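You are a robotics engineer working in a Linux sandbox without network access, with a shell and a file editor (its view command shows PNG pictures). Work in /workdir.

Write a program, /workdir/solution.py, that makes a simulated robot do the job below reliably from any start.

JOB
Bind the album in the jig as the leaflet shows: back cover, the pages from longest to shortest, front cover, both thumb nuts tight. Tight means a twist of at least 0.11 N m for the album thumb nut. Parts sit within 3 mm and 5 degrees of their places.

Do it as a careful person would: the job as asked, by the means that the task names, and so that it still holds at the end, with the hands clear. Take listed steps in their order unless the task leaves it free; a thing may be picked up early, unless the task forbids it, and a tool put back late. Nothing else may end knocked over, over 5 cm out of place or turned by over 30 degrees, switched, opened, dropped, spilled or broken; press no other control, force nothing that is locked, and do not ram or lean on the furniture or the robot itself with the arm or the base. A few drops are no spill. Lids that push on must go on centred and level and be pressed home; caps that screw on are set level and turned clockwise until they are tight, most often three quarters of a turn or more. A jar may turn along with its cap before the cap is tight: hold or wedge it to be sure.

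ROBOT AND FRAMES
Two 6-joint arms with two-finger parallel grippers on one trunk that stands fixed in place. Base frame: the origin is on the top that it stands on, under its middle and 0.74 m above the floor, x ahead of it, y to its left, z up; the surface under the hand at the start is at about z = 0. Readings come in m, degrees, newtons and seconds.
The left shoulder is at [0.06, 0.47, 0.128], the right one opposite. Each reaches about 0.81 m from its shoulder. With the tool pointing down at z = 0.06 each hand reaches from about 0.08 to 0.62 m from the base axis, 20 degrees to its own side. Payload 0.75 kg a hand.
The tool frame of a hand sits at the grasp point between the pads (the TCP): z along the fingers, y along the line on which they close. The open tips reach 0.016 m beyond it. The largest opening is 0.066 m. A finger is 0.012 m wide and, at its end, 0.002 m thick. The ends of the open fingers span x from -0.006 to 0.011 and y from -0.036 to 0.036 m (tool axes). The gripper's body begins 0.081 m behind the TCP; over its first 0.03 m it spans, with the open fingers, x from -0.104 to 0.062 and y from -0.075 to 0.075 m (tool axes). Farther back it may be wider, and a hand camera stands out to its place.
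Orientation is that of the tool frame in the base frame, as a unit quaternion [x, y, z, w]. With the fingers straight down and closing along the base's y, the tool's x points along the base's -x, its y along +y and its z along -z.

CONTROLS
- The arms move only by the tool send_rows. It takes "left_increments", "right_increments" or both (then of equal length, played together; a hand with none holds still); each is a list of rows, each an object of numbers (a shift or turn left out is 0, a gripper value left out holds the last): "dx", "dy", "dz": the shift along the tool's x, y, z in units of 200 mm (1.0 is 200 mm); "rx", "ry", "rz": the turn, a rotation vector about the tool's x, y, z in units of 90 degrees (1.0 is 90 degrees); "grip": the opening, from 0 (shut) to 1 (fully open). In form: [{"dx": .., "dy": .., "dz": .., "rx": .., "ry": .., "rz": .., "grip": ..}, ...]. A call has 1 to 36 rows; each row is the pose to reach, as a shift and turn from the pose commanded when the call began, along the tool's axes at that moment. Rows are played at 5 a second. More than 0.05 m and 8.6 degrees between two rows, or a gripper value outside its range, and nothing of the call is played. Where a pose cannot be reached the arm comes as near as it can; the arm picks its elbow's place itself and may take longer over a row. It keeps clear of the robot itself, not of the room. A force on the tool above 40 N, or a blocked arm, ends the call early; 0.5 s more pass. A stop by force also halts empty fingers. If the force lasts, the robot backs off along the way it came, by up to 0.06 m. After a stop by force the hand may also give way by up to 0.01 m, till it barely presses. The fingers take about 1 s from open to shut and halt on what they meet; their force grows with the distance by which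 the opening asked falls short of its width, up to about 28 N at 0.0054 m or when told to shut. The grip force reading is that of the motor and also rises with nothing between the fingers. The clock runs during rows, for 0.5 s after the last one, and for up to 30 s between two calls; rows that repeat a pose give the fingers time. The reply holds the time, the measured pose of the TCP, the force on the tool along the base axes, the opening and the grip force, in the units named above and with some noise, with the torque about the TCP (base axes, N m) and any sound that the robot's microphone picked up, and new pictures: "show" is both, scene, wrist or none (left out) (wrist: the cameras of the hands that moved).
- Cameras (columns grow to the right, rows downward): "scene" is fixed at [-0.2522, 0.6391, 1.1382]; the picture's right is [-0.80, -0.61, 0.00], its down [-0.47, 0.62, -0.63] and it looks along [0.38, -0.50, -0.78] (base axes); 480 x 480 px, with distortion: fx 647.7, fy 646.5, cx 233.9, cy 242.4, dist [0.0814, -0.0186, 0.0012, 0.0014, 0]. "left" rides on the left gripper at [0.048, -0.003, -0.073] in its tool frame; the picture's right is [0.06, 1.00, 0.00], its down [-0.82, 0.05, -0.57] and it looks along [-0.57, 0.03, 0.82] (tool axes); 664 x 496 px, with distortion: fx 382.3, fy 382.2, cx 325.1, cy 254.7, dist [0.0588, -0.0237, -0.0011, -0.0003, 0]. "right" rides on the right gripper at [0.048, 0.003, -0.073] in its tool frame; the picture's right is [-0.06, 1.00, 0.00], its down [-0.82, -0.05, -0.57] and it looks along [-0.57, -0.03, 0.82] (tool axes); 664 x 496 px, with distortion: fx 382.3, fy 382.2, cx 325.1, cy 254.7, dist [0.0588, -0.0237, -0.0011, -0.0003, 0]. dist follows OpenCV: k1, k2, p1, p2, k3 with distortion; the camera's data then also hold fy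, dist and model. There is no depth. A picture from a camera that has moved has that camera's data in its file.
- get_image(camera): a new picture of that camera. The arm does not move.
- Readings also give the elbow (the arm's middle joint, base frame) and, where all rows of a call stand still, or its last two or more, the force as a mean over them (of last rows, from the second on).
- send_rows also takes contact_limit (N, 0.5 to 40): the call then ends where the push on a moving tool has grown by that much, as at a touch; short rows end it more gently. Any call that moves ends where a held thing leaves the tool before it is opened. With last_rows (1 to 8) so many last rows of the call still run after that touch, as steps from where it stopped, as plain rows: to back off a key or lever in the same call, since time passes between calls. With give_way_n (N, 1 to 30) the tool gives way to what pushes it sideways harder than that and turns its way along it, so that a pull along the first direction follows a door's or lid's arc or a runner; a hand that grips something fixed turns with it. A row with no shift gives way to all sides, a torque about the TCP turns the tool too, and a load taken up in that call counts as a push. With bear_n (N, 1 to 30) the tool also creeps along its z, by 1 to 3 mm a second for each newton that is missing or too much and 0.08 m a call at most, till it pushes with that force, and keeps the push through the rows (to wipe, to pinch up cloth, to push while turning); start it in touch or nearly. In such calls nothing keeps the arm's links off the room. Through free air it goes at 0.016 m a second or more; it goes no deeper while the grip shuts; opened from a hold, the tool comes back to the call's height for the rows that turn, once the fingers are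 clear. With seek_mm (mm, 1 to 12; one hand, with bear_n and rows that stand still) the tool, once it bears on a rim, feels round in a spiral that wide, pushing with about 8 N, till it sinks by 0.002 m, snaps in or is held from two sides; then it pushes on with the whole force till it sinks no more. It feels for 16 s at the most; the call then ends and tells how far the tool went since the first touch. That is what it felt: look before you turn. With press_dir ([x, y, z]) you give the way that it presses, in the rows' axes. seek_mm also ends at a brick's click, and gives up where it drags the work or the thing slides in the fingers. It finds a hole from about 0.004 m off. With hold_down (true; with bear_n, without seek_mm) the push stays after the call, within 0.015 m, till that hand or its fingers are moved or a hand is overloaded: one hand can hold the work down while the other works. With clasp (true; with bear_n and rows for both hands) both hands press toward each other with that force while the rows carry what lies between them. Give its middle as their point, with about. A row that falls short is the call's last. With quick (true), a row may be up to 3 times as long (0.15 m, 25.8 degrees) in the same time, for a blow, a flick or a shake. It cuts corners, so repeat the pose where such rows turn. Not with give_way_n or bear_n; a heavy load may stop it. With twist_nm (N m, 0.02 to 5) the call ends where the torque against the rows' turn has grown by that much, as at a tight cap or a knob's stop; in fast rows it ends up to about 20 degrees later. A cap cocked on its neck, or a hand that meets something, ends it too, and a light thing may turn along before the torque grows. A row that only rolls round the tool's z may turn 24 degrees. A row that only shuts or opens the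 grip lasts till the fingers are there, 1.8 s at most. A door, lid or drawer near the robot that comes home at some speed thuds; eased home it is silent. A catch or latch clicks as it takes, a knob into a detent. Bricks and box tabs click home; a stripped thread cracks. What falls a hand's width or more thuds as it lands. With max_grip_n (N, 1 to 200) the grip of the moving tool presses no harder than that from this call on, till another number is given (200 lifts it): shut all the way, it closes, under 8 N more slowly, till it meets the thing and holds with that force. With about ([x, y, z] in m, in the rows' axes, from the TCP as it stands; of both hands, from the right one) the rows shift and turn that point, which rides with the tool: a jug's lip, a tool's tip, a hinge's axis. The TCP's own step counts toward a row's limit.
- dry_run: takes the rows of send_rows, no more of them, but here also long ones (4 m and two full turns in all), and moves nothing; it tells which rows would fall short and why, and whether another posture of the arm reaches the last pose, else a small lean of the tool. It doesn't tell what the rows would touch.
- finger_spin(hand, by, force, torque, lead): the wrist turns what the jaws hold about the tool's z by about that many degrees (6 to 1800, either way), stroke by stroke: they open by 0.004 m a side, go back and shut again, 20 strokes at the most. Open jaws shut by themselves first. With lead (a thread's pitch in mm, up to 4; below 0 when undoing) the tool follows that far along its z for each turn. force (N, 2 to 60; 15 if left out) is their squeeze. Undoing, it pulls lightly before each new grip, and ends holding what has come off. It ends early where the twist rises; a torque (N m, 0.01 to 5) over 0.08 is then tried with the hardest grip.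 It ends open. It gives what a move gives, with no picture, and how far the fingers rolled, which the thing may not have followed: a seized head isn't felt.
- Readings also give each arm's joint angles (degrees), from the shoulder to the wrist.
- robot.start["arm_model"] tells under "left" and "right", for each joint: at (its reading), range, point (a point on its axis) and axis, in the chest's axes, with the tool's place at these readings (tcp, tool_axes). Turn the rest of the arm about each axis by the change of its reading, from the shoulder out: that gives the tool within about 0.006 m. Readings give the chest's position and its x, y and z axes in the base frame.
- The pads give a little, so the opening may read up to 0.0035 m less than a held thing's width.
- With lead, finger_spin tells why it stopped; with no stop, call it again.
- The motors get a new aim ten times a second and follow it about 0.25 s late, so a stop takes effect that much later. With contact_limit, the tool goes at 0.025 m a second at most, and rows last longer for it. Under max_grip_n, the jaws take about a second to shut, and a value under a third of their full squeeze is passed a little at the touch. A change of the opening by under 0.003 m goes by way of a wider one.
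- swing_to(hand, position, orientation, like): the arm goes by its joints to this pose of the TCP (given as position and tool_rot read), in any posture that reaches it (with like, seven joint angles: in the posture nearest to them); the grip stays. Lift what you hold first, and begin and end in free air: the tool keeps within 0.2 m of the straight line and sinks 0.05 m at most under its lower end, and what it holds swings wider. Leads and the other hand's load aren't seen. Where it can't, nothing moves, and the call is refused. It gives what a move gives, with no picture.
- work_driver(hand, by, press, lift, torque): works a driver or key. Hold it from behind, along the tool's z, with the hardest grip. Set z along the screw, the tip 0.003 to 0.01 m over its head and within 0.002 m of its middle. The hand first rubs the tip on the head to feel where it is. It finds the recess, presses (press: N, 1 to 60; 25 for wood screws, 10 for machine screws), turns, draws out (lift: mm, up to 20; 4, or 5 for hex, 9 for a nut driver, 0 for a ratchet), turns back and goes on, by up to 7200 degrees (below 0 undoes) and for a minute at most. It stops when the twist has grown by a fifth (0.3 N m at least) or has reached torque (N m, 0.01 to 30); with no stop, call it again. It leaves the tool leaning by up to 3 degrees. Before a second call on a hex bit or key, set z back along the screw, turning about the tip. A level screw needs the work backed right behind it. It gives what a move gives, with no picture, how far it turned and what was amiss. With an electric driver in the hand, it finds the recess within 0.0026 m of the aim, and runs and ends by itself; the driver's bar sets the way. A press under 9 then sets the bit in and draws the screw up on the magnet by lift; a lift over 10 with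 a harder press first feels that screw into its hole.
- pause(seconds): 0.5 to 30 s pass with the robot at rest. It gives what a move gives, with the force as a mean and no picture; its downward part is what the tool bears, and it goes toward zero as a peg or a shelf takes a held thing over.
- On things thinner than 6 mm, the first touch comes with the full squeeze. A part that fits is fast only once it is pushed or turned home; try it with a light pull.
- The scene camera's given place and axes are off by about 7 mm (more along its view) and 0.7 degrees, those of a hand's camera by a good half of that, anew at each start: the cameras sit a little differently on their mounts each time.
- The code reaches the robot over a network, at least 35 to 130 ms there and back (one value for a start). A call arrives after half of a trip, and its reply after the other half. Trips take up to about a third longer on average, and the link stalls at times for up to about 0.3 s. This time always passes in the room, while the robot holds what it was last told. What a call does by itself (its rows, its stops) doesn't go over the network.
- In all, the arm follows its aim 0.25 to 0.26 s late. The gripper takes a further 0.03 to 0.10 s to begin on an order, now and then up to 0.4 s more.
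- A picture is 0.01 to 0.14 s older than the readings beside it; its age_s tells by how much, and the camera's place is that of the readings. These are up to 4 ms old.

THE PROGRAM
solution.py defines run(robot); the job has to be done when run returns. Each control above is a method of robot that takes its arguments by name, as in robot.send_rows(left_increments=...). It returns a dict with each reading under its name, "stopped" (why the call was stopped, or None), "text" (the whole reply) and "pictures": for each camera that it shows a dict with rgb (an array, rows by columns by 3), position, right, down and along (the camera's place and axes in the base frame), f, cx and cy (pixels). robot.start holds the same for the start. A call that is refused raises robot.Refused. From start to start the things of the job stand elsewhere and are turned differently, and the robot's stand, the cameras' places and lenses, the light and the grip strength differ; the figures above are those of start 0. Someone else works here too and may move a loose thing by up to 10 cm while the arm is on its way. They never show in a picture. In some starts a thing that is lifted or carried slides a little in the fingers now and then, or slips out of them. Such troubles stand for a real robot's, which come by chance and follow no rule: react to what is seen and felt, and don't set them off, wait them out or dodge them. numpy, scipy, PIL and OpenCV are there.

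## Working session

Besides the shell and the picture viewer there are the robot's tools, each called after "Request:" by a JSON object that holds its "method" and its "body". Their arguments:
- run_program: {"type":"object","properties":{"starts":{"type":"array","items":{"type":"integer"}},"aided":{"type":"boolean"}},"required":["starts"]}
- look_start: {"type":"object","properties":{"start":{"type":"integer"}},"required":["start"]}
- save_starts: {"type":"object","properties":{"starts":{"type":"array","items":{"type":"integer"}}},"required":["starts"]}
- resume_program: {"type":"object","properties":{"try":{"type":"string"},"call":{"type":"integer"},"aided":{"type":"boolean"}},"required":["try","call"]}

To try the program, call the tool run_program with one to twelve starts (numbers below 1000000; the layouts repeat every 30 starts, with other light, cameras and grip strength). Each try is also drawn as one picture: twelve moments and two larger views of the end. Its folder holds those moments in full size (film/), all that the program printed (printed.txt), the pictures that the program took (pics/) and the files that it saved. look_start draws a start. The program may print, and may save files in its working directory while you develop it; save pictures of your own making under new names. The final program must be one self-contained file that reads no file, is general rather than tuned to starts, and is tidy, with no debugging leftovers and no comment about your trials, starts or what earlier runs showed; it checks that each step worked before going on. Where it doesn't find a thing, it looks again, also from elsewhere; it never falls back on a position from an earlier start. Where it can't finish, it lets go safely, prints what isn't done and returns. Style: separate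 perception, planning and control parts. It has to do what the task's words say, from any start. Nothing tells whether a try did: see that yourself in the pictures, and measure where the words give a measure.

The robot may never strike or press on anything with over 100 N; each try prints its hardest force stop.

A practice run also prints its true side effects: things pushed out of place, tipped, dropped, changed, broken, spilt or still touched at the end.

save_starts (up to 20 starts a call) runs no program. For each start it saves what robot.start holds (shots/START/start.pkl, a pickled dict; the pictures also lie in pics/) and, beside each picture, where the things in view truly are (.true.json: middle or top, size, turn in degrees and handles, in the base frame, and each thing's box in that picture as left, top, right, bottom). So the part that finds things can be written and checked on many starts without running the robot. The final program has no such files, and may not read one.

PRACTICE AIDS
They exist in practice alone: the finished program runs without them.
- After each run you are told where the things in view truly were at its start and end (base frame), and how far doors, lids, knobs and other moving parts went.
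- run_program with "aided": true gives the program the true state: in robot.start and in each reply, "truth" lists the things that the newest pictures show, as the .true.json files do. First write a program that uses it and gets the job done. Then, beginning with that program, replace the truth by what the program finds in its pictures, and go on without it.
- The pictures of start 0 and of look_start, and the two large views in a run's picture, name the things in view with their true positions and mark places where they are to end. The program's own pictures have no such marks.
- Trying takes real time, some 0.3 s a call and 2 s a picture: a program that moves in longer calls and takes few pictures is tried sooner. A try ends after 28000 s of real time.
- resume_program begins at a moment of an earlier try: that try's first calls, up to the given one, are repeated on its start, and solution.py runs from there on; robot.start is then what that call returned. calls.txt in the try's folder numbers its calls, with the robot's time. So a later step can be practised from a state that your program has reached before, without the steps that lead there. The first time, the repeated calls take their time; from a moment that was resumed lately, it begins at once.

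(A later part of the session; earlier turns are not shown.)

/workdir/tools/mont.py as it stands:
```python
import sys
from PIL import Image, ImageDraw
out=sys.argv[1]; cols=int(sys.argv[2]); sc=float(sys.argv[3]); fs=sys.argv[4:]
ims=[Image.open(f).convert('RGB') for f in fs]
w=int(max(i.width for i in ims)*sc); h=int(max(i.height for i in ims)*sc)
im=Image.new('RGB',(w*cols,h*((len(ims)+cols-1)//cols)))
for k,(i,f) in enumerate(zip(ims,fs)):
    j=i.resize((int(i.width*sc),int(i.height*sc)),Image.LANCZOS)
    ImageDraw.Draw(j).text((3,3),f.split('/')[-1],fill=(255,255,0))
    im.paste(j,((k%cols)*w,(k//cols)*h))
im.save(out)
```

View /workdir/runs/028_start33/film.png

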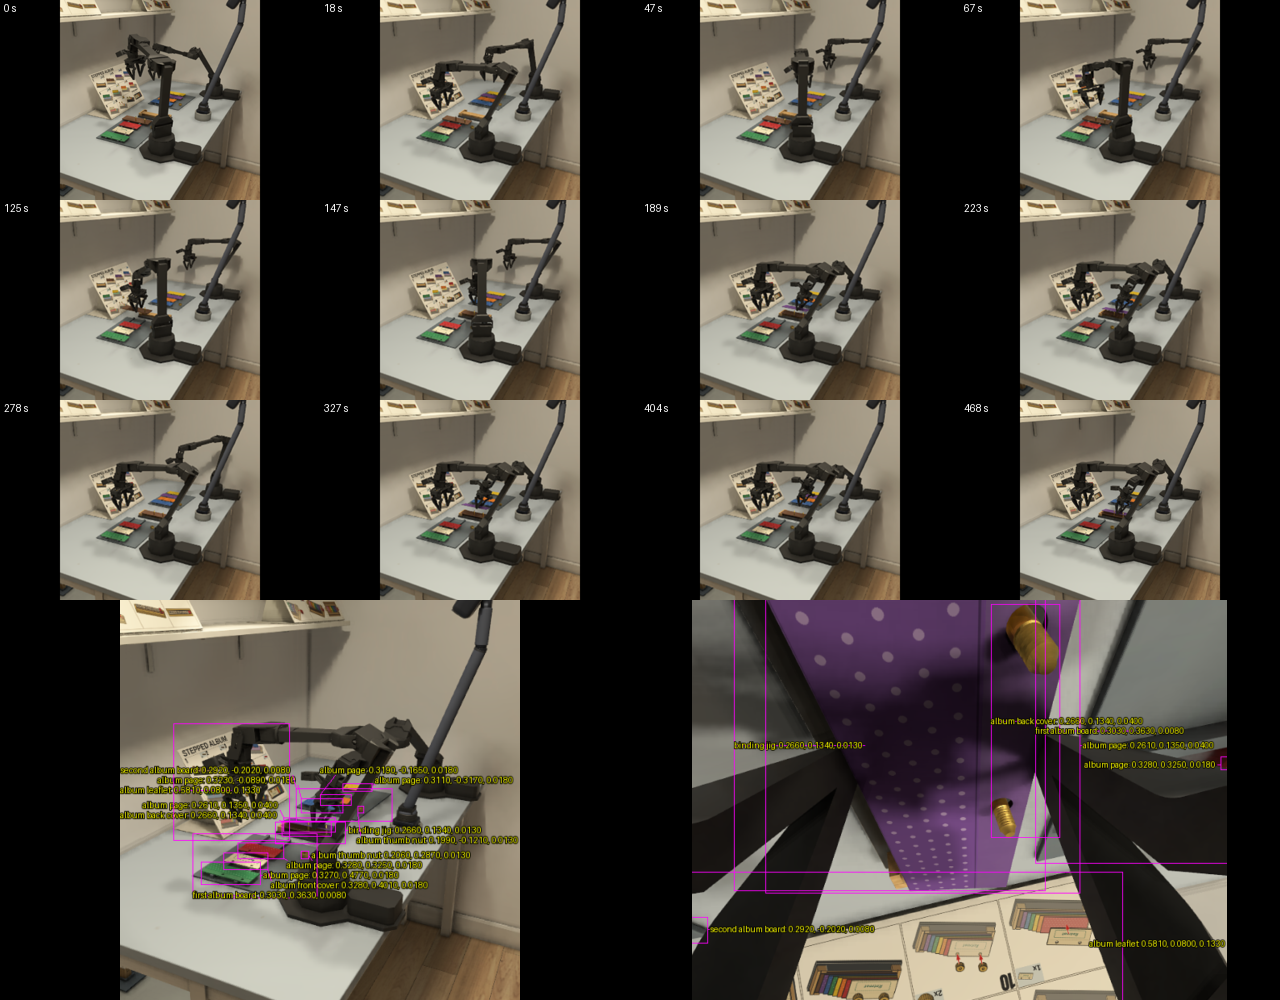

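```bash
cd /workdir && awk '/STEP yellow/{f=1} f' runs/028_start32/log.txt | grep -v -E "fit (blue|green|red|front|purple|first|second|post)" | cut -c1-180 | head -150
```

```text
[331.9 c201 p42] STEP yellow page
[336.4 c202 p42]   move l to [280. 470. 200. 180.   0.] err [-2.6  -2.54 -0.58  0.99 -0.78  0.08] F [3.5, -1.4, 0.7]
[346.1 c204 p42]   move r to [347.27  92.49 115.    91.27  20.  ] err [-3.99  4.55 -5.43 -0.77 -0.72 -0.49] F [-7.7, -15.5, -3.2]
[347.1 c206 p43]   posts [ 0.59  0.1  -0.58 -0.27]
[347.1 c206 p43]   noticed [('green page', array([332.64,  87.27,  32.73, -88.58,   0.01]))] misfits [1.87]
[347.1 c206 p43]   album [332.63  87.34  33.33 -88.58   0.42]
[347.1 c206 p43] PICK yellow page right [ 375.74 -338.02   15.99   -2.7     0.02] grip [-13.28   0.   -11.75   0.    20.     0.  ] cost 2.4 lean 0
[356.6 c208 p43]   move r to [ 389.   -338.65   97.74  177.3    20.  ] err [-3.84  1.64  0.35 -0.85  0.49 -0.07] F [2.6, 1.7, 0.3]
[357.7 c210 p44]     fit yellow page 0.99 145/146 d [-0.09  0.29  0.2   0.18 -0.07 -0.06] sd [0.13 0.04 0.2  0.6  0.26 0.06]
[357.7 c210 p44]     fit orange page 1.00 34/34 d [-0.   -0.   -0.    0.    0.01 -0.14] sd [4.   1.4  1.88 1.   0.97 0.82]
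[357.7 c210 p44]   noticed [] misfits [0.82 0.28]
[359.6 c211 p44]   move r to [ 389.07 -338.54   55.75  177.28   20.  ] err [-0.11 -0.05 -0.15 -0.25  0.05 -0.15] F [1.0, 1.6, 2.6]
[360.6 c213 p45]     fit yellow page 1.00 173/175 d [-0.4  -0.35  0.11  0.29 -0.02 -0.06] sd [0.11 0.04 0.13 0.41 0.18 0.05]
[360.6 c213 p45]   noticed [] misfits [1.27]
[362.0 c214 p45]   move r to [ 389.01 -338.59   50.5   177.26   20.  ] err [ 0.86  0.08 -0.23 -0.09  0.15 -0.29] F [0.8, 0.3, 2.8]
[362.9 c215 p45]   move r to [ 389.01 -338.59   45.51  177.26   20.  ] err [ 0.31 -0.43 -0.96 -0.13  0.06 -0.24] F [2.1, 0.3, 3.8]
[363.9 c216 p45]   move r to [ 389.01 -338.59   40.75  177.26   20.  ] err [-0.12 -0.43  0.39 -0.04  0.05 -0.14] F [1.9, 0.9, 2.6]
[363.9 c216 p45]   lowered, left 0.4
[365.1 c217 p45]   move r to [ 389.01 -338.59   34.45  177.26   20.  ] err [ 0.06 -0.33 -1.7   0.09  0.53 -0.05] F [-1.7, -1.0, 1.5]
[366.0 c218 p45]   move r to [ 389.01 -338.59   27.75  177.26   20.  ] err [ 1.24 -0.15  1.15  0.   -0.04  0.  ] F [2.1, -0.1, 1.7]
[367.0 c219 p45]   move r to [ 389.01 -338.59   27.75  177.26   20.  ] err [-0.96 -0.4  -0.55  0.13 -0.05 -0.12] F [6.7, 2.1, -1.4]
[367.0 c219 p45]   lowered, left -0.6
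[368.7 c220 p45]   opening r 0 -> 0.0548 33.5
[369.9 c221 p45]   move r to [ 387.85 -338.79   47.3   177.39   19.95] err [ 0.62  0.67  0.58 -0.03  0.18 -0.05] F [0.3, -0.1, -5.3]
[370.9 c223 p46]     fit yellow page 1.00 153/151 d [-0.21 -0.05 -0.17  0.3  -0.08 -0.06] sd [0.11 0.03 0.09 0.25 0.11 0.04]
[370.9 c223 p46]   held True [-12.56   0.18 -11.34   0.41  20.03  -0.15]
[372.9 c224 p46]   move r to [ 388.58 -338.01   96.8   177.56   20.02] err [-0.67  0.6  -0.6  -0.12  0.14  0.55] F [-0.4, -0.7, -4.9]
[382.2 c226 p46]   move r to [280.21  99.81  96.34  91.13  20.04] err [ 3.57 -1.13  0.23 -0.76 -0.64 -0.53] F [-7.0, -13.9, -2.5]
[383.3 c228 p47]     fit yellow page 0.99 151/152 d [ 0.01  0.01 -0.02  0.12 -0.08  0.01] sd [0.1  0.03 0.09 0.25 0.11 0.04]
[383.3 c228 p47]   held True [-12.57   0.19 -11.34   0.53  20.12  -0.11]
[383.3 c228 p47]   posts [-0.43 -0.03 -0.58 -0.27]
[383.3 c228 p47]   noticed [('green page', array([332.73,  87.31,  32.75, -88.73,   0.01]))] misfits [2.51]
[383.3 c228 p47]   album [332.95  87.59  33.18 -89.11   0.63]
[385.1 c229 p47]   move r to [332.82  80.33  95.54  91.06  20.12] err [ 0.32 -2.08  0.51  0.06 -0.02  0.15] F [-4.9, -7.2, -0.7]
[386.3 c230 p47]   move r to [332.82  80.33  91.22  91.06  20.12] err [ 0.32 -0.39 -0.82  0.31  0.06  0.24] F [-6.3, -11.5, -1.2]
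[387.4 c231 p47]   move r to [332.82  80.33  85.97  91.06  20.12] err [-0.47  1.12 -0.94  0.24 -0.02  0.12] F [2.0, 2.6, 3.4]
[388.6 c232 p47]   move r to [332.82  80.33  81.54  91.06  20.12] err [0.02 0.83 1.79 0.18 0.06 0.08] F [6.3, 9.4, 1.7]
[389.6 c233 p47]   move r to [332.82  80.33  81.54  91.06  20.12] err [-0.47 -0.36 -3.2   0.15 -0.25  0.19] F [7.3, 12.4, 0.5]
[389.6 c233 p47]   lowered, left -3.2
[390.6 c235 p48]     fit yellow page 1.00 152/152 d [ 0.04 -0.01 -0.03 -0.07  0.01 -0.  ] sd [0.11 0.04 0.09 0.26 0.11 0.04]
[390.6 c235 p48]   held True [-12.52   0.18 -11.37   0.47  20.11  -0.12]
[392.0 c236 p48]   move r to [332.81  80.37  76.57  91.08  20.11] err [ 0.4   0.52  3.22 -0.02  0.02  0.18] F [-7.5, -11.8, -2.3]
[393.0 c237 p48]   move r to [332.81  80.37  76.57  91.08  20.11] err [-0.08 -0.99 -2.92  0.12 -0.33  0.24] F [7.8, 12.7, -0.1]
[393.0 c237 p48]   lowered, left -2.9
[394.0 c238 p48]   move r to [332.81  80.37  72.15  91.08  20.11] err [ 0.36  0.13  3.23 -0.03  0.02  0.29] F [-6.9, -11.1, -0.7]
[395.1 c239 p48]   move r to [332.81  80.37  70.94  91.08  20.11] err [ 0.35 -0.56 -1.78  0.01 -0.23  0.51] F [2.3, 4.4, 2.7]
[396.1 c240 p48]   move r to [332.81  80.37  65.62  91.08  20.11] err [ 0.17  0.44  1.86 -0.05  0.01  0.47] F [0.6, -0.1, 2.0]
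[397.1 c241 p48]   move r to [332.81  80.37  64.77  91.08  20.11] err [-0.24 -0.36 -1.4  -0.05 -0.13  0.51] F [1.7, 2.4, 2.6]
[398.0 c242 p48]   move r to [332.81  80.37  62.07  91.08  20.11] err [-0.92 -1.79 -4.07  0.38 -1.15  0.45] F [-5.4, -11.5, -0.7]
[398.0 c242 p48]   lowered, left -4.1
[399.1 c244 p49]     fit yellow page 1.00 152/152 d [-0.04  0.    0.05  0.12  0.    0.02] sd [0.12 0.03 0.09 0.25 0.12 0.04]
[399.1 c244 p49]   held True [-12.56   0.2  -11.32   0.58  20.11  -0.09]
[400.5 c245 p49]   move r to [332.83  80.33  50.34  91.02  20.11] err [ 0.36  1.18  2.57 -0.02  0.25  0.39] F [1.2, 3.4, 3.6]
[401.6 c246 p49]   move r to [332.83  80.33  50.34  91.02  20.11] err [ 0.35  0.9   2.19 -0.34  1.02  0.25] F [6.5, 11.7, 1.8]
[402.8 c247 p49]   move r to [332.83  80.33  50.34  91.02  20.11] err [ 0.82  0.04  1.66 -0.35 -0.21  0.25] F [-6.4, -12.9, 0.1]
[402.8 c247 p49]   lowered, left 1.7
[404.0 c248 p49]   opening r 66 -> 0.066 0.1
[406.2 c249 p49]   move r to [334.1   81.21 115.    90.83  20.08] err [-1.79 -0.67 -6.06  0.59 -0.6   0.04] F [1.9, 1.4, -2.7]
[407.2 c251 p50]     fit yellow page 1.00 147/149 d [-0.58  0.17  0.36  0.26 -0.1  -0.45] sd [0.15 0.04 0.2  0.65 0.26 0.06]
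[407.2 c251 p50]   check_at True
[407.2 c251 p50] STEP orange page
[415.2 c252 p50]   move r to [356.09  78.45 115.   -89.09  20.  ] err [-1.05  2.22  3.94 -0.05 -0.73 -0.07] F [2.3, 6.5, 2.0]
[416.2 c254 p51]   posts [ 0.32 -0.38  0.43 -0.05]
[416.2 c254 p51]     fit yellow page 1.00 120/121 d [ 0.3  -0.03  0.14  0.14  0.11 -0.01] sd [0.26 0.05 0.25 0.43 0.18 0.08]
[416.2 c254 p51]   noticed [('yellow page', array([332.52,  93.06,  35.71, -89.41,   0.01]))] misfits [0.64 0.66 1.82]
[416.2 c254 p51]   album [332.52  93.    35.84 -89.42   0.17]
[416.2 c254 p51] PICK orange page right [ 382.87 -186.09   16.     -2.6     0.04] grip [ -13.28   -0.    -11.75  -31.26   -0.   -177.27] cost 2.5 lean 0
[423.6 c255 p51]   move r to [ 396.13 -186.69   97.74   -2.6    20.  ] err [-1.93  0.06 -0.74  0.25 -0.53 -0.14] F [8.6, 6.9, -0.5]
[424.6 c257 p52]     fit orange page 1.00 118/118 d [ 0.2   0.23  0.17  0.05 -0.26 -0.27] sd [0.17 0.05 0.19 0.41 0.18 0.08]
[424.6 c257 p52]   noticed [] misfits [1.72 1.39]
[426.5 c258 p52]   move r to [ 396.16 -186.66   55.75   -2.65   20.  ] err [-0.81 -0.13  1.85  0.19 -0.49 -0.3 ] F [-0.8, -0.1, 2.7]
[427.6 c260 p53]     fit orange page 1.00 161/161 d [-0.08 -0.12  0.16  0.1  -0.07 -0.12] sd [0.17 0.04 0.09 0.34 0.11 0.06]
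[427.6 c260 p53]   noticed [] misfits [0.86 1.86]
[429.0 c261 p53]   move r to [ 396.17 -186.66   51.84   -2.67   20.  ] err [ 0.89  0.88  0.91  0.38  0.07 -0.18] F [0.4, 0.4, 2.6]
[430.0 c262 p53]   move r to [ 396.17 -186.66   46.75   -2.67   20.  ] err [ 0.05 -0.   -0.86  0.42 -0.05  0.1 ] F [1.3, 1.5, 2.5]
[430.9 c263 p53]   move r to [ 396.17 -186.66   40.76   -2.67   20.  ] err [ 0.11  0.08  0.22  0.39 -0.07 -0.05] F [0.8, 1.7, 2.6]
[430.9 c263 p53]   lowered, left 0.2
[432.1 c264 p53]   move r to [ 396.17 -186.66   34.37   -2.67   20.  ] err [-0.01 -0.35  0.22  0.33  0.05  0.14] F [0.8, 1.0, 2.8]
[433.3 c265 p53]   move r to [ 396.17 -186.66   27.76   -2.67   20.  ] err [ 0.6  -0.07 -0.52  0.36 -0.08  0.32] F [1.4, 1.2, 2.3]
[433.3 c265 p53]   lowered, left -0.5
[434.6 c266 p53]   opening r 0 -> 0.0548 33.0
[436.0 c267 p53]   move r to [ 396.28 -187.27   46.52   -3.     20.2 ] err [-0.35  0.38 -1.06 -0.11 -0.17  0.18] F [-0.4, 0.1, -3.9]
[437.1 c269 p54]     fit orange page 1.00 159/161 d [ 0.04  0.08  0.5   0.15 -0.12 -0.08] sd [0.22 0.05 0.05 0.27 0.06 0.04]
[437.1 c269 p54]   held True [ -13.86   -0.18  -10.7   -31.51   -0.2  -176.89]
[439.1 c270 p54]   move r to [ 396.11 -186.78   96.8    -3.18   20.37] err [-0.7  -0.2  -0.4   0.   -0.05 -0.02] F [0.1, 0.4, -3.6]
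[446.4 c271 p54]   move r to [297.97  89.01  95.7  -89.4   20.2 ] err [ 2.77 -0.81  2.27  0.61  0.27  0.15] F [-6.3, -12.0, -2.5]
[447.4 c273 p55]     fit orange page 1.00 164/159 d [ 0.19  0.08 -3.86  0.62 -8.57 -0.1 ] sd [0.11 0.07 0.04 0.28 0.05 0.04]
[447.4 c273 p55]   held True [ -15.69   -0.08  -12.36  -44.63    0.81 -174.02]
[447.4 c273 p55]   noticed [] misfits [1.86 2.1  1.41]
[447.4 c273 p55] PRINT the yellow page is not seen where it was
[449.1 c274 p55]   move r to [300.77  88.31 104.99 -89.57  19.95] err [-1.04 -0.55 -4.97 -0.31  0.2   0.01] F [-0.2, -1.3, -4.0]
[456.4 c275 p55]   move r to [ 396.77 -186.73   97.24   -3.01   20.08] err [-1.85  2.25  5.38  1.13  0.24 -0.4 ] F [-0.6, 0.3, 0.5]
[458.0 c276 p55]   move r to [ 396.77 -186.73   47.24   -3.01   20.08] err [ 0.58 -0.4  -2.08 -0.05  0.28 -0.44] F [-0.6, -0.1, 2.3]
[459.4 c277 p55]   move r to [ 396.77 -186.73   39.52   -3.01   20.08] err [ 1.35 -0.08  0.25 -0.13  0.4  -0.35] F [1.4, 0.2, 2.8]
[460.3 c278 p55]   move r to [ 396.77 -186.73   34.     -3.01   20.08] err [ 0.25 -1.04  1.46 -0.09  0.5  -0.18] F [-1.5, -0.4, 4.0]
[461.3 c279 p55]   move r to [ 396.77 -186.73   31.85   -3.01   20.08] err [ 0.01 -0.97  0.17 -0.32  0.18 -0.03] F [0.4, -0.6, 5.6]
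[462.3 c280 p55]   move r to [ 396.77 -186.73   28.24   -3.01   20.08] err [ 0.06 -0.68  0.04 -0.34  0.04 -0.05] F [0.4, -1.7, 5.9]
[462.3 c280 p55]   lowered, left 0.0
[463.4 c281 p55]   opening r 66 -> 0.0663 0.0
[466.0 c282 p55]   move r to [ 395.92 -186.52  115.     -2.84   20.03] err [ 0.05  0.33 -2.84 -0.26 -0.17 -0.11] F [-0.1, 0.1, -4.3]
[466.0 c282 p55] STEP orange page
[473.2 c283 p55]   move r to [ 338.13 -226.15  170.   -138.74    0.  ] err [ 0.04 -0.97  2.9  -0.08 -0.65  0.39] F [6.7, 4.1, 1.4]
[474.2 c285 p56]   find orange page pic 56 [ 383.19 -186.2    15.99   -2.51    0.  ]
[477.4 c286 p56]   move r to [ 280. -470.  200.  180.    0.] err [-1.52  0.34 -0.28 -1.3  -0.31 -0.21] F [5.5, 0.6, 2.6]
[480.8 c287 p56]   move l to [297.4  141.74 170.   125.87   0.  ] err [ 3.55 -1.66 -0.37 -0.75  0.43 -0.37] F [-2.9, 5.2, -0.1]
[481.9 c289 p57]   find yellow page pic 57 [332.3   92.84  35.71 -89.33   0.  ]
[490.1 c290 p57]   move l to [280. 470. 200. 180.   0.] err [-3.46 -2.97 -1.29  1.   -0.66  0.65] F [5.0, -1.9, 2.4]
[495.3 c291 p57]   move r to [355.84  77.92 115.   -89.01  20.  ] err [-3.29  4.04 -5.2   0.71  1.03  0.21] F [-9.2, -13.3, -2.2]
[496.4 c293 p58]   posts [ 0.32 -0.38  0.43 -0.05]
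[496.4 c293 p58]     fit yellow page 1.00 129/130 d [ 0.26  0.29 -0.17  0.18  0.07 -0.05] sd [0.25 0.04 0.21 0.42 0.17 0.08]
[496.4 c293 p58]   noticed [('yellow page', array([332.57,  92.65,  35.69, -89.38,   0.  ]))] misfits [0.64 1.23 1.98]
[496.4 c293 p58]   album [332.57  92.61  35.59 -89.39   0.19]
[496.4 c293 p58] PICK orange page right [ 383.17 -186.18   15.99   -2.52    0.  ] grip [ -13.28   -0.    -11.75  -31.26   -0.   -177.27] cost 2.5 lean 0
[503.7 c294 p58]   move r to [ 396.43 -186.76   97.73   -2.52   20.  ] err [-5.05  0.28 -1.23  0.45 -0.44  0.1 ] F [6.9, 5.3, 0.0]
[504.8 c296 p59]     fit orange page 1.00 118/116 d [-0.17 -0.13  0.31  0.06 -0.16 -0.12] sd [0.17 0.05 0.19 0.41 0.18 0.08]
[504.8 c296 p59]   noticed [] misfits [0.94 1.12]
[506.8 c297 p59]   move r to [ 396.33 -186.83   55.75   -2.58   20.  ] err [ 0.51  0.08  1.08  0.39 -0.06 -0.76] F [1.4, 0.6, 2.0]
[507.8 c299 p60]     fit orange page 1.00 161/161 d [ 0.09 -0.43  0.11  0.07 -0.2   0.04] sd [0.18 0.04 0.09 0.35 0.11 0.06]
[507.8 c299 p60]   noticed [] misfits [1.25 1.18]
[509.2 c300 p60]   move r to [ 396.36 -187.     51.33   -2.56   20.  ] err [ 0.78 -0.25 -0.03  0.27 -0.16  0.41] F [0.3, 0.5, 2.8]
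[510.1 c301 p60]   move r to [ 396.36 -187.     46.02   -2.56   20.  ] err [ 0.08 -1.1  -0.33  0.23 -0.04  0.71] F [2.1, 0.4, 2.7]
[511.1 c302 p60]   move r to [ 396.36 -187.     40.75   -2.56   20.  ] err [ 1.06 -0.67  0.98  0.28  0.29  0.19] F [0.6, 1.2, 2.5]
[511.1 c302 p60]   lowered, left 1.0
[512.3 c303 p60]   move r to [ 396.36 -187.     34.74   -2.56   20.  ] err [-0.3  -0.53 -0.14  0.25  0.27  0.02] F [1.3, 0.2, 2.9]
[513.5 c304 p60]   move r to [ 396.36 -187.     27.75   -2.56   20.  ] err [ 0.52  0.18 -0.48  0.24  0.26 -0.03] F [1.0, 0.2, 3.0]
[513.5 c304 p60]   lowered, left -0.5
[514.8 c305 p60]   opening r 0 -> 0.0554 33.0
[516.4 c306 p60]   move r to [ 396.47 -186.63   46.97   -2.52   19.74] err [-0.98  0.14 -2.78 -0.12 -0.31  0.17] F [-0.2, 0.3, -3.9]
[517.5 c308 p61]     fit orange page 0.99 160/161 d [-0.74  0.25 -0.   -0.71 -0.1   0.2 ] sd [0.29 0.06 0.06 0.3  0.07 0.04]
[517.5 c308 p61]   held True [ -14.55   -0.5   -11.24  -31.     -1.53 -177.22]
[519.4 c309 p61]   move r to [ 395.6  -186.28   96.8    -2.7    19.93] err [ 0.24  0.41 -0.25 -0.14 -0.34  0.04] F [0.1, -2.0, -5.0]
[526.8 c310 p61]   move r to [296.46  87.67  96.24 -88.96  19.87] err [ 2.58 -1.94  3.08  0.39  0.17  0.03] F [-5.4, -11.8, -1.3]
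[527.8 c312 p62]     fit orange page 0.99 160/161 d [ 0.65 -0.17 -0.09  0.92  0.07  0.05] sd [0.2  0.05 0.06 0.28 0.06 0.04]
[527.8 c312 p62]   held True [ -13.88   -0.16  -11.36  -30.85   -0.12 -177.04]
[527.8 c312 p62]   posts [ 0.32 -0.38  0.22 -0.65]
[527.8 c312 p62]     fit yellow page 1.00 33/33 d [-0.    0.04  0.01  0.   -0.01  0.08] sd [4.   1.17 1.92 1.   0.98 0.59]
[527.8 c312 p62]   noticed [('yellow page', array([332.6 ,  92.62,  35.69, -89.35,   0.  ]))] misfits [0.23 1.1  2.1  1.34]
[527.8 c312 p62]   album [332.62  92.63  35.71 -89.31   0.01]
[529.5 c313 p62]   move r to [331.93  83.55  95.56 -89.89  19.77] err [-0.21 -0.1  -0.25  0.07  0.03  0.04] F [-7.2, -11.4, -1.8]
[530.6 c314 p62]   move r to [331.93  83.55  88.43 -89.89  19.77] err [-0.62 -0.8  -2.   -0.22  0.38  0.19] F [-4.1, -4.8, 0.2]
[531.6 c315 p62]   move r to [331.93  83.55  81.56 -89.89  19.77] err [-0.92 -1.3  -3.59 -0.49  0.9   0.37] F [-5.7, -9.9, -0.9]
[531.6 c315 p62]   lowered, left -3.6
[532.7 c317 p63]     fit orange page 1.00 161/161 d [-0.09  0.01 -0.01 -0.14 -0.03  0.01] sd [0.2  0.05 0.06 0.28 0.06 0.04]
[532.7 c317 p63]   held True [ -13.97   -0.2   -11.36  -30.9    -0.34 -177.05]
[534.1 c318 p63]   move r to [331.88  83.46  76.56 -89.85  19.8 ] err [ 1.26  1.71 -1.02  0.25 -0.48  0.46] F [8.7, 14.7, -0.9]
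[534.1 c318 p63]   lowered, left -1.0
[535.0 c319 p63]   move r to [331.88  83.46  74.04 -89.85  19.8 ] err [ 0.51 -0.19 -0.31  0.26 -0.31  0.51] F [8.7, 15.0, -0.2]
[536.4 c320 p63]   move r to [331.88  83.46  69.84 -89.85  19.8 ] err [ 0.9  -0.66  2.12  0.44 -0.33  0.61] F [-2.0, -2.6, 0.7]
[537.6 c321 p63]   move r to [331.88  83.46  67.02 -89.85  19.8 ] err [ 0.41  0.66  3.47  0.53 -0.58 -0.17] F [-1.7, -2.9, 1.7]
[538.6 c322 p63]   move r to [331.88  83.46  66.28 -89.85  19.8 ] err [-0.77 -0.57 -0.15  0.28 -0.3  -0.23] F [-1.4, -4.4, 1.3]
```

View /workdir/runs/028_start32/film.png

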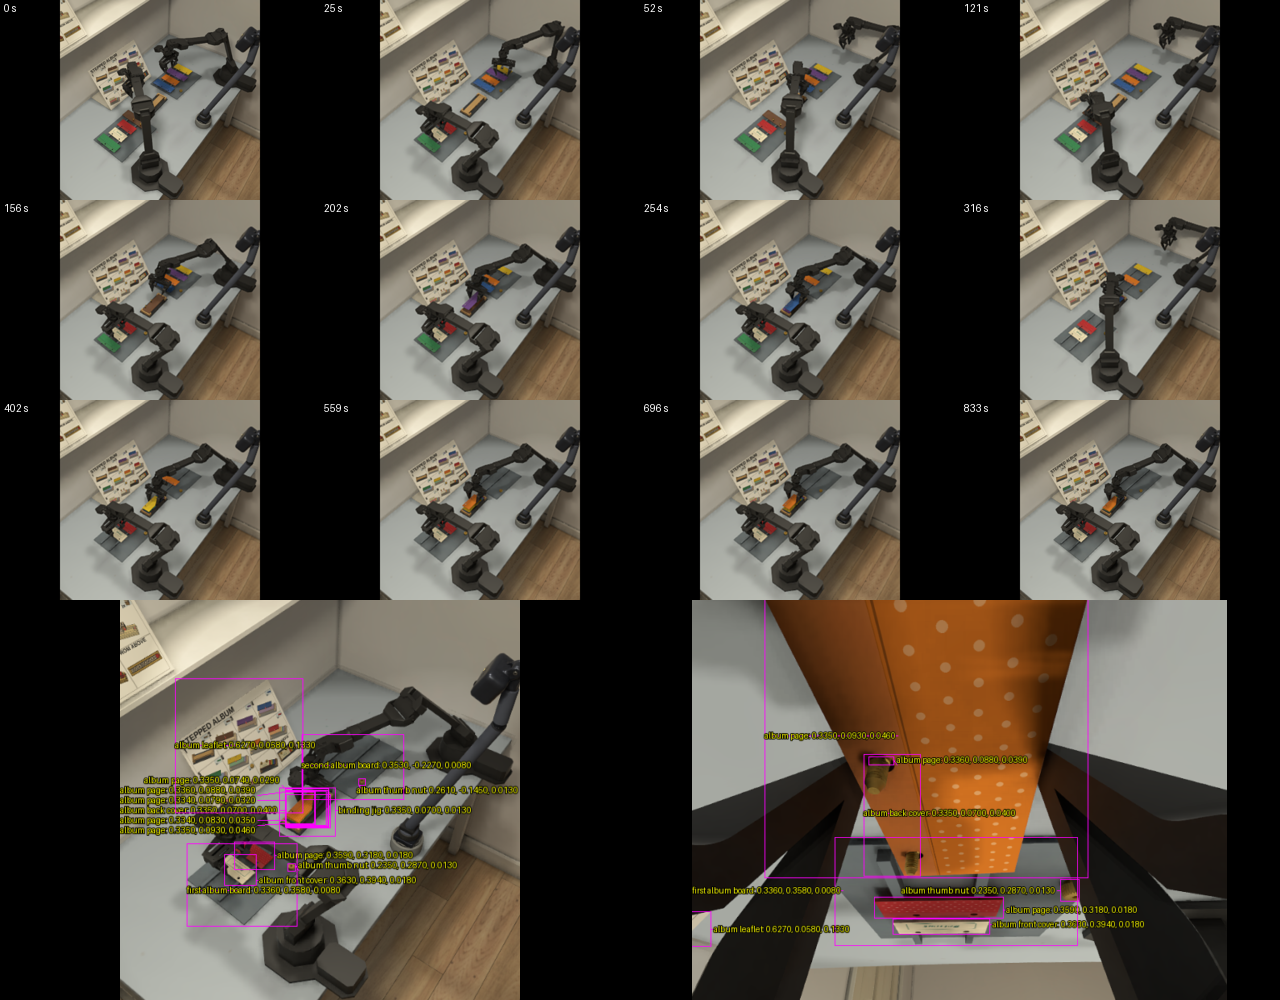

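```bash
cd /workdir && awk '/STEP orange/{f=1} f' runs/028_start34/log.txt | grep -v -E "fit (blue|green|red|front|purple|first|second|post)" | cut -c1-180 | awk 'NR>22' | head -70; grep PICK runs/028_start34/log.txt | cut -c1-200
```

```text
[440.6 c265 p54]     fit orange page 1.00 150/150 d [-0.31 -0.17  0.07  0.28  0.05 -0.35] sd [0.16 0.04 0.07 0.28 0.09 0.04]
[440.6 c265 p54]   held True [ -1.11   0.24 -12.16   7.94  -0.5  179.53]
[442.7 c266 p54]   move r to [ 294.9  -242.21   96.8     4.89    4.51] err [-0.6  -0.43 -0.35 -0.05 -0.04  0.27] F [-0.7, 0.8, -4.2]
[449.5 c267 p54]   move r to [202.25  43.75  97.16 -89.23   5.08] err [ 1.79 -2.22 -4.32  0.51  1.2  -0.44] F [-2.5, -9.7, -1.4]
[450.7 c269 p55]     fit orange page 1.00 151/150 d [-0.19  0.04 -0.36 -0.48 -0.29  0.03] sd [0.15 0.04 0.07 0.28 0.08 0.04]
[450.7 c269 p55]   held True [ -1.36   0.1  -12.51   8.4    0.26 179.53]
[450.7 c269 p55]   posts [-0.18  0.47 -0.41  0.16]
[450.7 c269 p55]     fit yellow page 0.97 36/37 d [ 0.28  0.05  0.07  0.19 -0.3  -0.1 ] sd [0.37 0.61 1.11 0.9  0.64 0.36]
[450.7 c269 p55]   noticed [('yellow page', array([245.52,  37.85,  35.71, -89.47,   0.01]))] misfits [1.07 1.76 2.22 1.98]
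[450.7 c269 p55]   album [245.44  37.69  35.81 -89.58   0.36]
[453.0 c270 p55]   move r to [245.84  41.89  96.71 -89.47   5.36] err [-1.54  0.7   0.15 -0.37  0.22  0.3 ] F [-4.1, -10.5, -1.5]
[454.3 c271 p55]   move r to [245.84  41.89  92.15 -89.47   5.36] err [-0.51  0.22 -1.66 -0.36  0.07  0.26] F [0.5, 1.7, 2.0]
[455.3 c272 p55]   move r to [245.84  41.89  86.6  -89.47   5.36] err [-0.7  -0.75  0.18 -0.29  0.15  0.23] F [0.1, 2.5, 2.5]
[456.3 c273 p55]   move r to [245.84  41.89  82.71 -89.47   5.36] err [-0.11  0.75  0.97 -0.36  0.07  0.39] F [-0.9, 0.5, 2.7]
[456.3 c273 p55]   lowered, left 1.0
[457.5 c275 p56]     fit orange page 1.00 151/151 d [ 0.01 -0.02  0.02 -0.13  0.06  0.04] sd [0.13 0.04 0.07 0.28 0.08 0.04]
[457.5 c275 p56]   held True [ -1.33   0.08 -12.49   8.31   0.47 179.56]
[458.8 c276 p56]   move r to [245.82  41.92  77.69 -89.5    5.3 ] err [ 0.21 -0.63  0.   -0.26  0.09  0.31] F [-0.4, 2.3, 2.1]
[458.8 c276 p56]   lowered, left 0.0
[459.8 c277 p56]   move r to [245.82  41.92  72.86 -89.5    5.3 ] err [ 0.61 -0.21 -0.27 -0.34  0.01  0.29] F [-1.1, -0.9, 1.8]
[460.9 c278 p56]   move r to [245.82  41.92  67.89 -89.5    5.3 ] err [ 0.99  0.12  0.42 -0.18  0.01  0.42] F [0.0, 0.5, 2.4]
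[462.0 c279 p56]   move r to [245.82  41.92  65.75 -89.5    5.3 ] err [ 0.57 -0.24  0.09 -0.03  0.01  0.23] F [1.8, 0.7, 1.9]
[463.0 c280 p56]   move r to [245.82  41.92  63.19 -89.5    5.3 ] err [ 0.47 -0.33  0.74 -0.03  0.01  0.22] F [0.8, 0.2, 2.0]
[463.0 c280 p56]   lowered, left 0.7
[464.1 c282 p57]     fit orange page 1.00 151/151 d [-0.03 -0.   -0.01  0.11 -0.03 -0.02] sd [0.16 0.04 0.07 0.27 0.09 0.04]
[464.1 c282 p57]   held True [ -1.37   0.11 -12.51   8.35   0.29 179.54]
[465.6 c283 p57]   move r to [245.85  41.88  56.94 -89.49   5.33] err [0.42 0.33 0.28 0.07 0.03 0.2 ] F [0.4, 0.3, 2.0]
[465.6 c283 p57]   lowered, left 0.3
[466.9 c284 p57]   opening r 66 -> 0.0661 0.1
[469.1 c285 p57]   move r to [245.68  40.73 115.   -89.69   4.82] err [-0.63  2.49 -1.42 -0.13 -0.    0.17] F [3.2, 6.6, -1.5]
[470.2 c287 p58]     fit orange page 0.97 121/127 d [ 3.08  0.27  1.97 -0.8   0.91 -0.01] sd [0.41 0.05 0.21 0.55 0.42 0.09]
[470.2 c287 p58]   check_at True
[470.2 c287 p58] PRINT the orange page is not seated
[470.2 c287 p58] STEP orange page
[475.1 c288 p58]   move r to [ 280. -470.  200.  180.    0.] err [-5.74  2.22 -3.83 -1.64 -0.47  0.33] F [0.9, 0.8, -2.8]
[479.4 c289 p58]   move l to [266.92  60.37 115.    90.24   0.  ] err [-1.29 -7.18  1.52 -1.22  0.2   0.55] F [-3.6, 8.3, -0.9]
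[480.5 c291 p59]     fit yellow page 1.00 24/24 d [-0.67 -0.54  0.82 -0.07 -0.24 -0.08] sd [0.51 0.95 1.1  0.92 0.87 0.81]
[480.5 c291 p59]     fit orange page 0.99 121/125 d [-3.59  0.01  0.38  1.03  0.37 -0.18] sd [0.2  0.04 0.24 0.58 0.22 0.07]
[480.5 c291 p59]   noticed [] misfits [4.83 2.11]
[480.5 c291 p59] PRINT the yellow page is not seen where it was
[480.5 c291 p59] STEP orange page
[482.9 c292 p59]   move l to [221.92  93.17 170.   113.25   0.  ] err [-0.1   0.17 -2.23 -0.16  0.24  0.12] F [3.3, -6.4, -0.4]
[484.1 c294 p60]   find yellow page pic 60 False
[492.6 c295 p60]   move l to [268.11  82.69 140.    63.25   0.  ] err [-2.45 -1.09  1.68 -0.13  0.02 -0.35] F [-4.3, 7.1, -3.0]
[493.8 c297 p61]   find yellow page pic 61 False
[503.6 c298 p61]   move l to [197.73  52.45 140.   163.25   0.  ] err [ 1.73  2.34 -3.21 -0.47  0.14  0.19] F [0.2, 0.1, 0.4]
[504.7 c300 p62]   find yellow page pic 62 False
[514.5 c301 p62]   move l to [280. 470. 200. 180.   0.] err [-4.96 -2.24 -0.02  1.01 -0.42  0.09] F [-4.9, -1.3, -4.3]
[518.5 c302 p62]   move r to [ 225.01  -18.31  170.   -110.07    0.  ] err [-2.32  4.86  0.12  1.5  -0.15  0.39] F [-3.5, -10.0, -3.2]
[519.6 c304 p63]   find yellow page pic 63 False
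[528.0 c305 p63]   move r to [ 198.6    21.    140.   -160.07    0.  ] err [ 1.31 -0.33 -0.22 -0.09 -0.09 -0.75] F [-2.3, -8.7, -1.9]
[529.1 c307 p64]   find yellow page pic 64 False
[539.2 c308 p64]   move r to [270.55  -5.29 140.   -60.07   0.  ] err [-1.08  0.25 -0.17  0.1   0.02 -0.15] F [1.8, 3.0, -1.4]
[540.3 c310 p65]   find yellow page pic 65 False
[549.5 c311 p65]   move r to [ 280. -470.  200.  180.    0.] err [-2.72  2.11 -1.59 -1.41 -0.92  0.35] F [3.7, 1.3, 2.1]
[553.3 c312 p65]   move l to [190. 360. 230. 180.  12.] err [ 4.03  0.49  4.67  0.1  -1.67 -0.03] F [-1.1, 3.4, -2.9]
[554.4 c314 p66]   find yellow page pic 66 False
[561.6 c315 p66]   move l to [180. 170. 230. 180.  12.] err [-1.49 -2.61 -6.15 -1.26  0.35 -0.32] F [-1.5, 6.1, -3.4]
[562.8 c317 p67]   find yellow page pic 67 False
[573.5 c318 p67]   move l to [280. 100. 190.  90.   5.] err [ 0.61 -0.85 -0.29 -0.02  0.51  0.1 ] F [-4.6, 7.1, -3.3]
[574.6 c320 p68]   find yellow page pic 68 False
[586.7 c321 p68]   move l to [ 270.  160.  160. -120.   10.] err [-1.72  1.18 -0.45  0.04  0.69  0.1 ] F [3.1, -4.4, 0.9]
[587.8 c323 p69]   find yellow page pic 69 False
[598.1 c324 p69]   move l to [300. 330. 150. 150.  15.] err [ 0.94 -1.08  1.74  0.27 -0.59 -0.21] F [5.7, -3.0, 0.6]
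[599.2 c326 p70]   find yellow page pic 70 False
[606.5 c327 p70]   move l to [280. 470. 200. 180.   0.] err [-0.93  0.94 -1.48  0.52  0.37  0.21] F [5.5, -1.4, 2.1]
[610.3 c328 p70]   move r to [ 190. -360.  230.  180.   12.] err [-0.01 -2.27  3.71  0.27 -1.4   0.07] F [-1.6, -3.0, -3.3]
[611.4 c330 p71]   find yellow page pic 71 False
[618.0 c331 p71]   move r to [ 180. -170.  230.  180.   12.] err [ 0.    2.04 -7.07  1.44  0.35  0.34] F [-2.6, -5.5, -3.4]
[619.2 c333 p72]   find yellow page pic 72 False
[105.6 c35 p11] PICK back cover left [313.34 198.99  16.     8.71   0.01] grip [  9.    0.  -12.5   0.    0.    0. ] cost 0.0 lean 0
[161.3 c73 p19] PICK purple page right [ 299.88 -319.33   16.      4.9     0.01] grip [   9.    -0.   -12.5   -0.    -0.  -180. ] cost 0.1 lean 0
[221.6 c116 p27] PICK blue page right [ 286.84 -167.5    16.01    4.91    0.  ] grip [   9.    -0.   -12.5   -0.    -0.  -180. ] cost 0.1 lean 0
[285.1 c161 p35] PICK green page left [278.68 424.21  16.01   8.73   0.  ] grip [  9.    0.  -12.5   0.    0.    0. ] cost 0.0 lean 0
[349.6 c205 p43] PICK yellow page right [ 306.08 -394.53   16.04    4.81    0.01] grip [ -1.09   0.   -12.45   0.     5.     0.  ] cost 0.5 lean 0
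[419.4 c250 p51] PICK orange page right [ 293.19 -243.41   15.99    4.81    0.02] grip [  -1.09   -0.    -12.45   -7.85   -0.   -179.83] cost 0.1 lean 0
```

View /workdir/runs/028_start34/film.png

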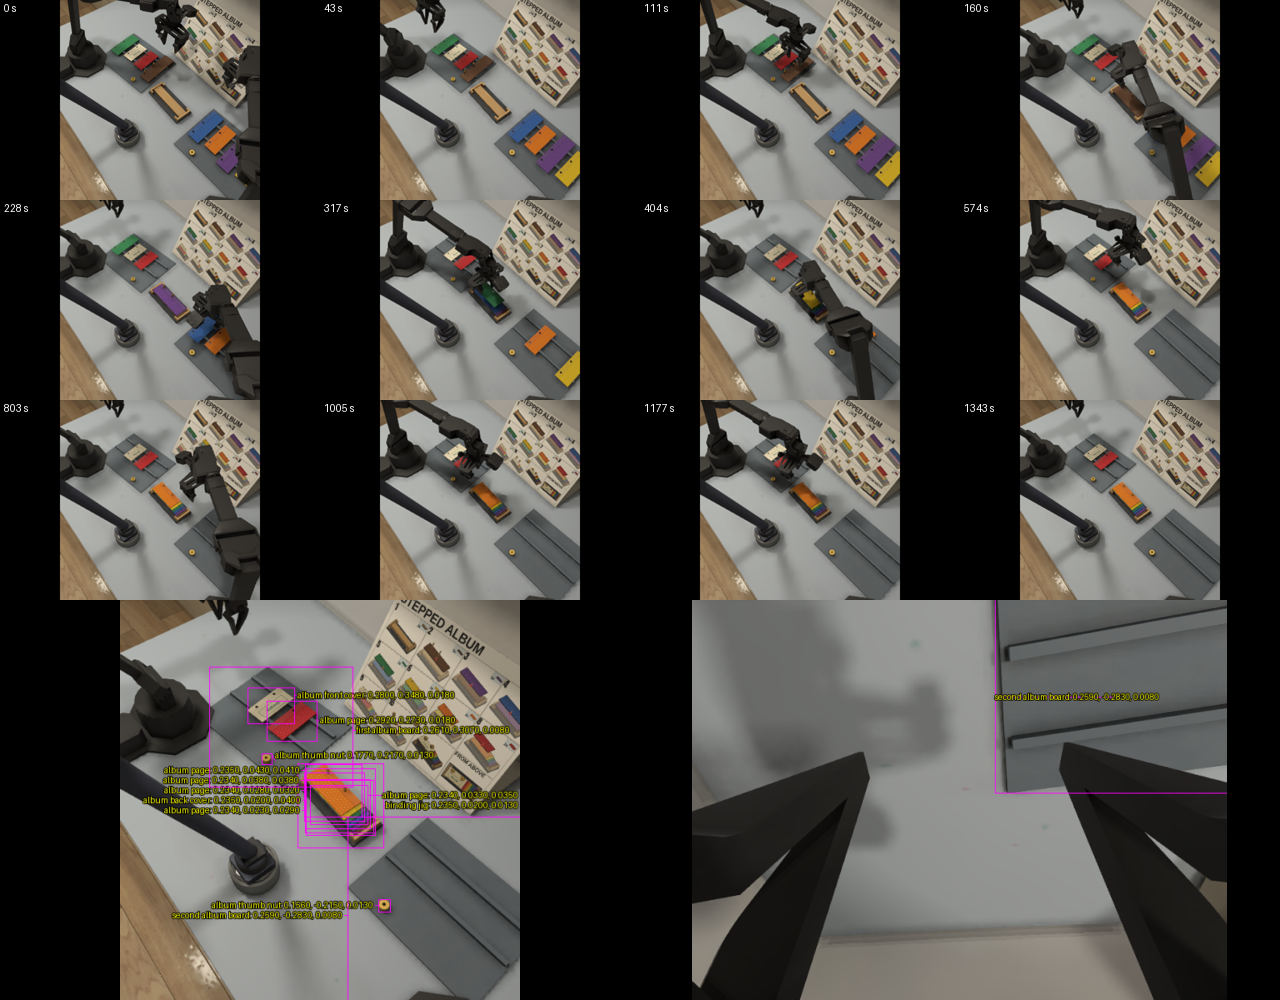

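```bash
cd /workdir && python3 tools/mont.py view/m.png 2 1 runs/028_start34/fit_058.jpg runs/028_start34/fit_059.jpg runs/028_start32/fit_055.jpg runs/028_start31/fit_001.jpg
```

```text
(no output)
```

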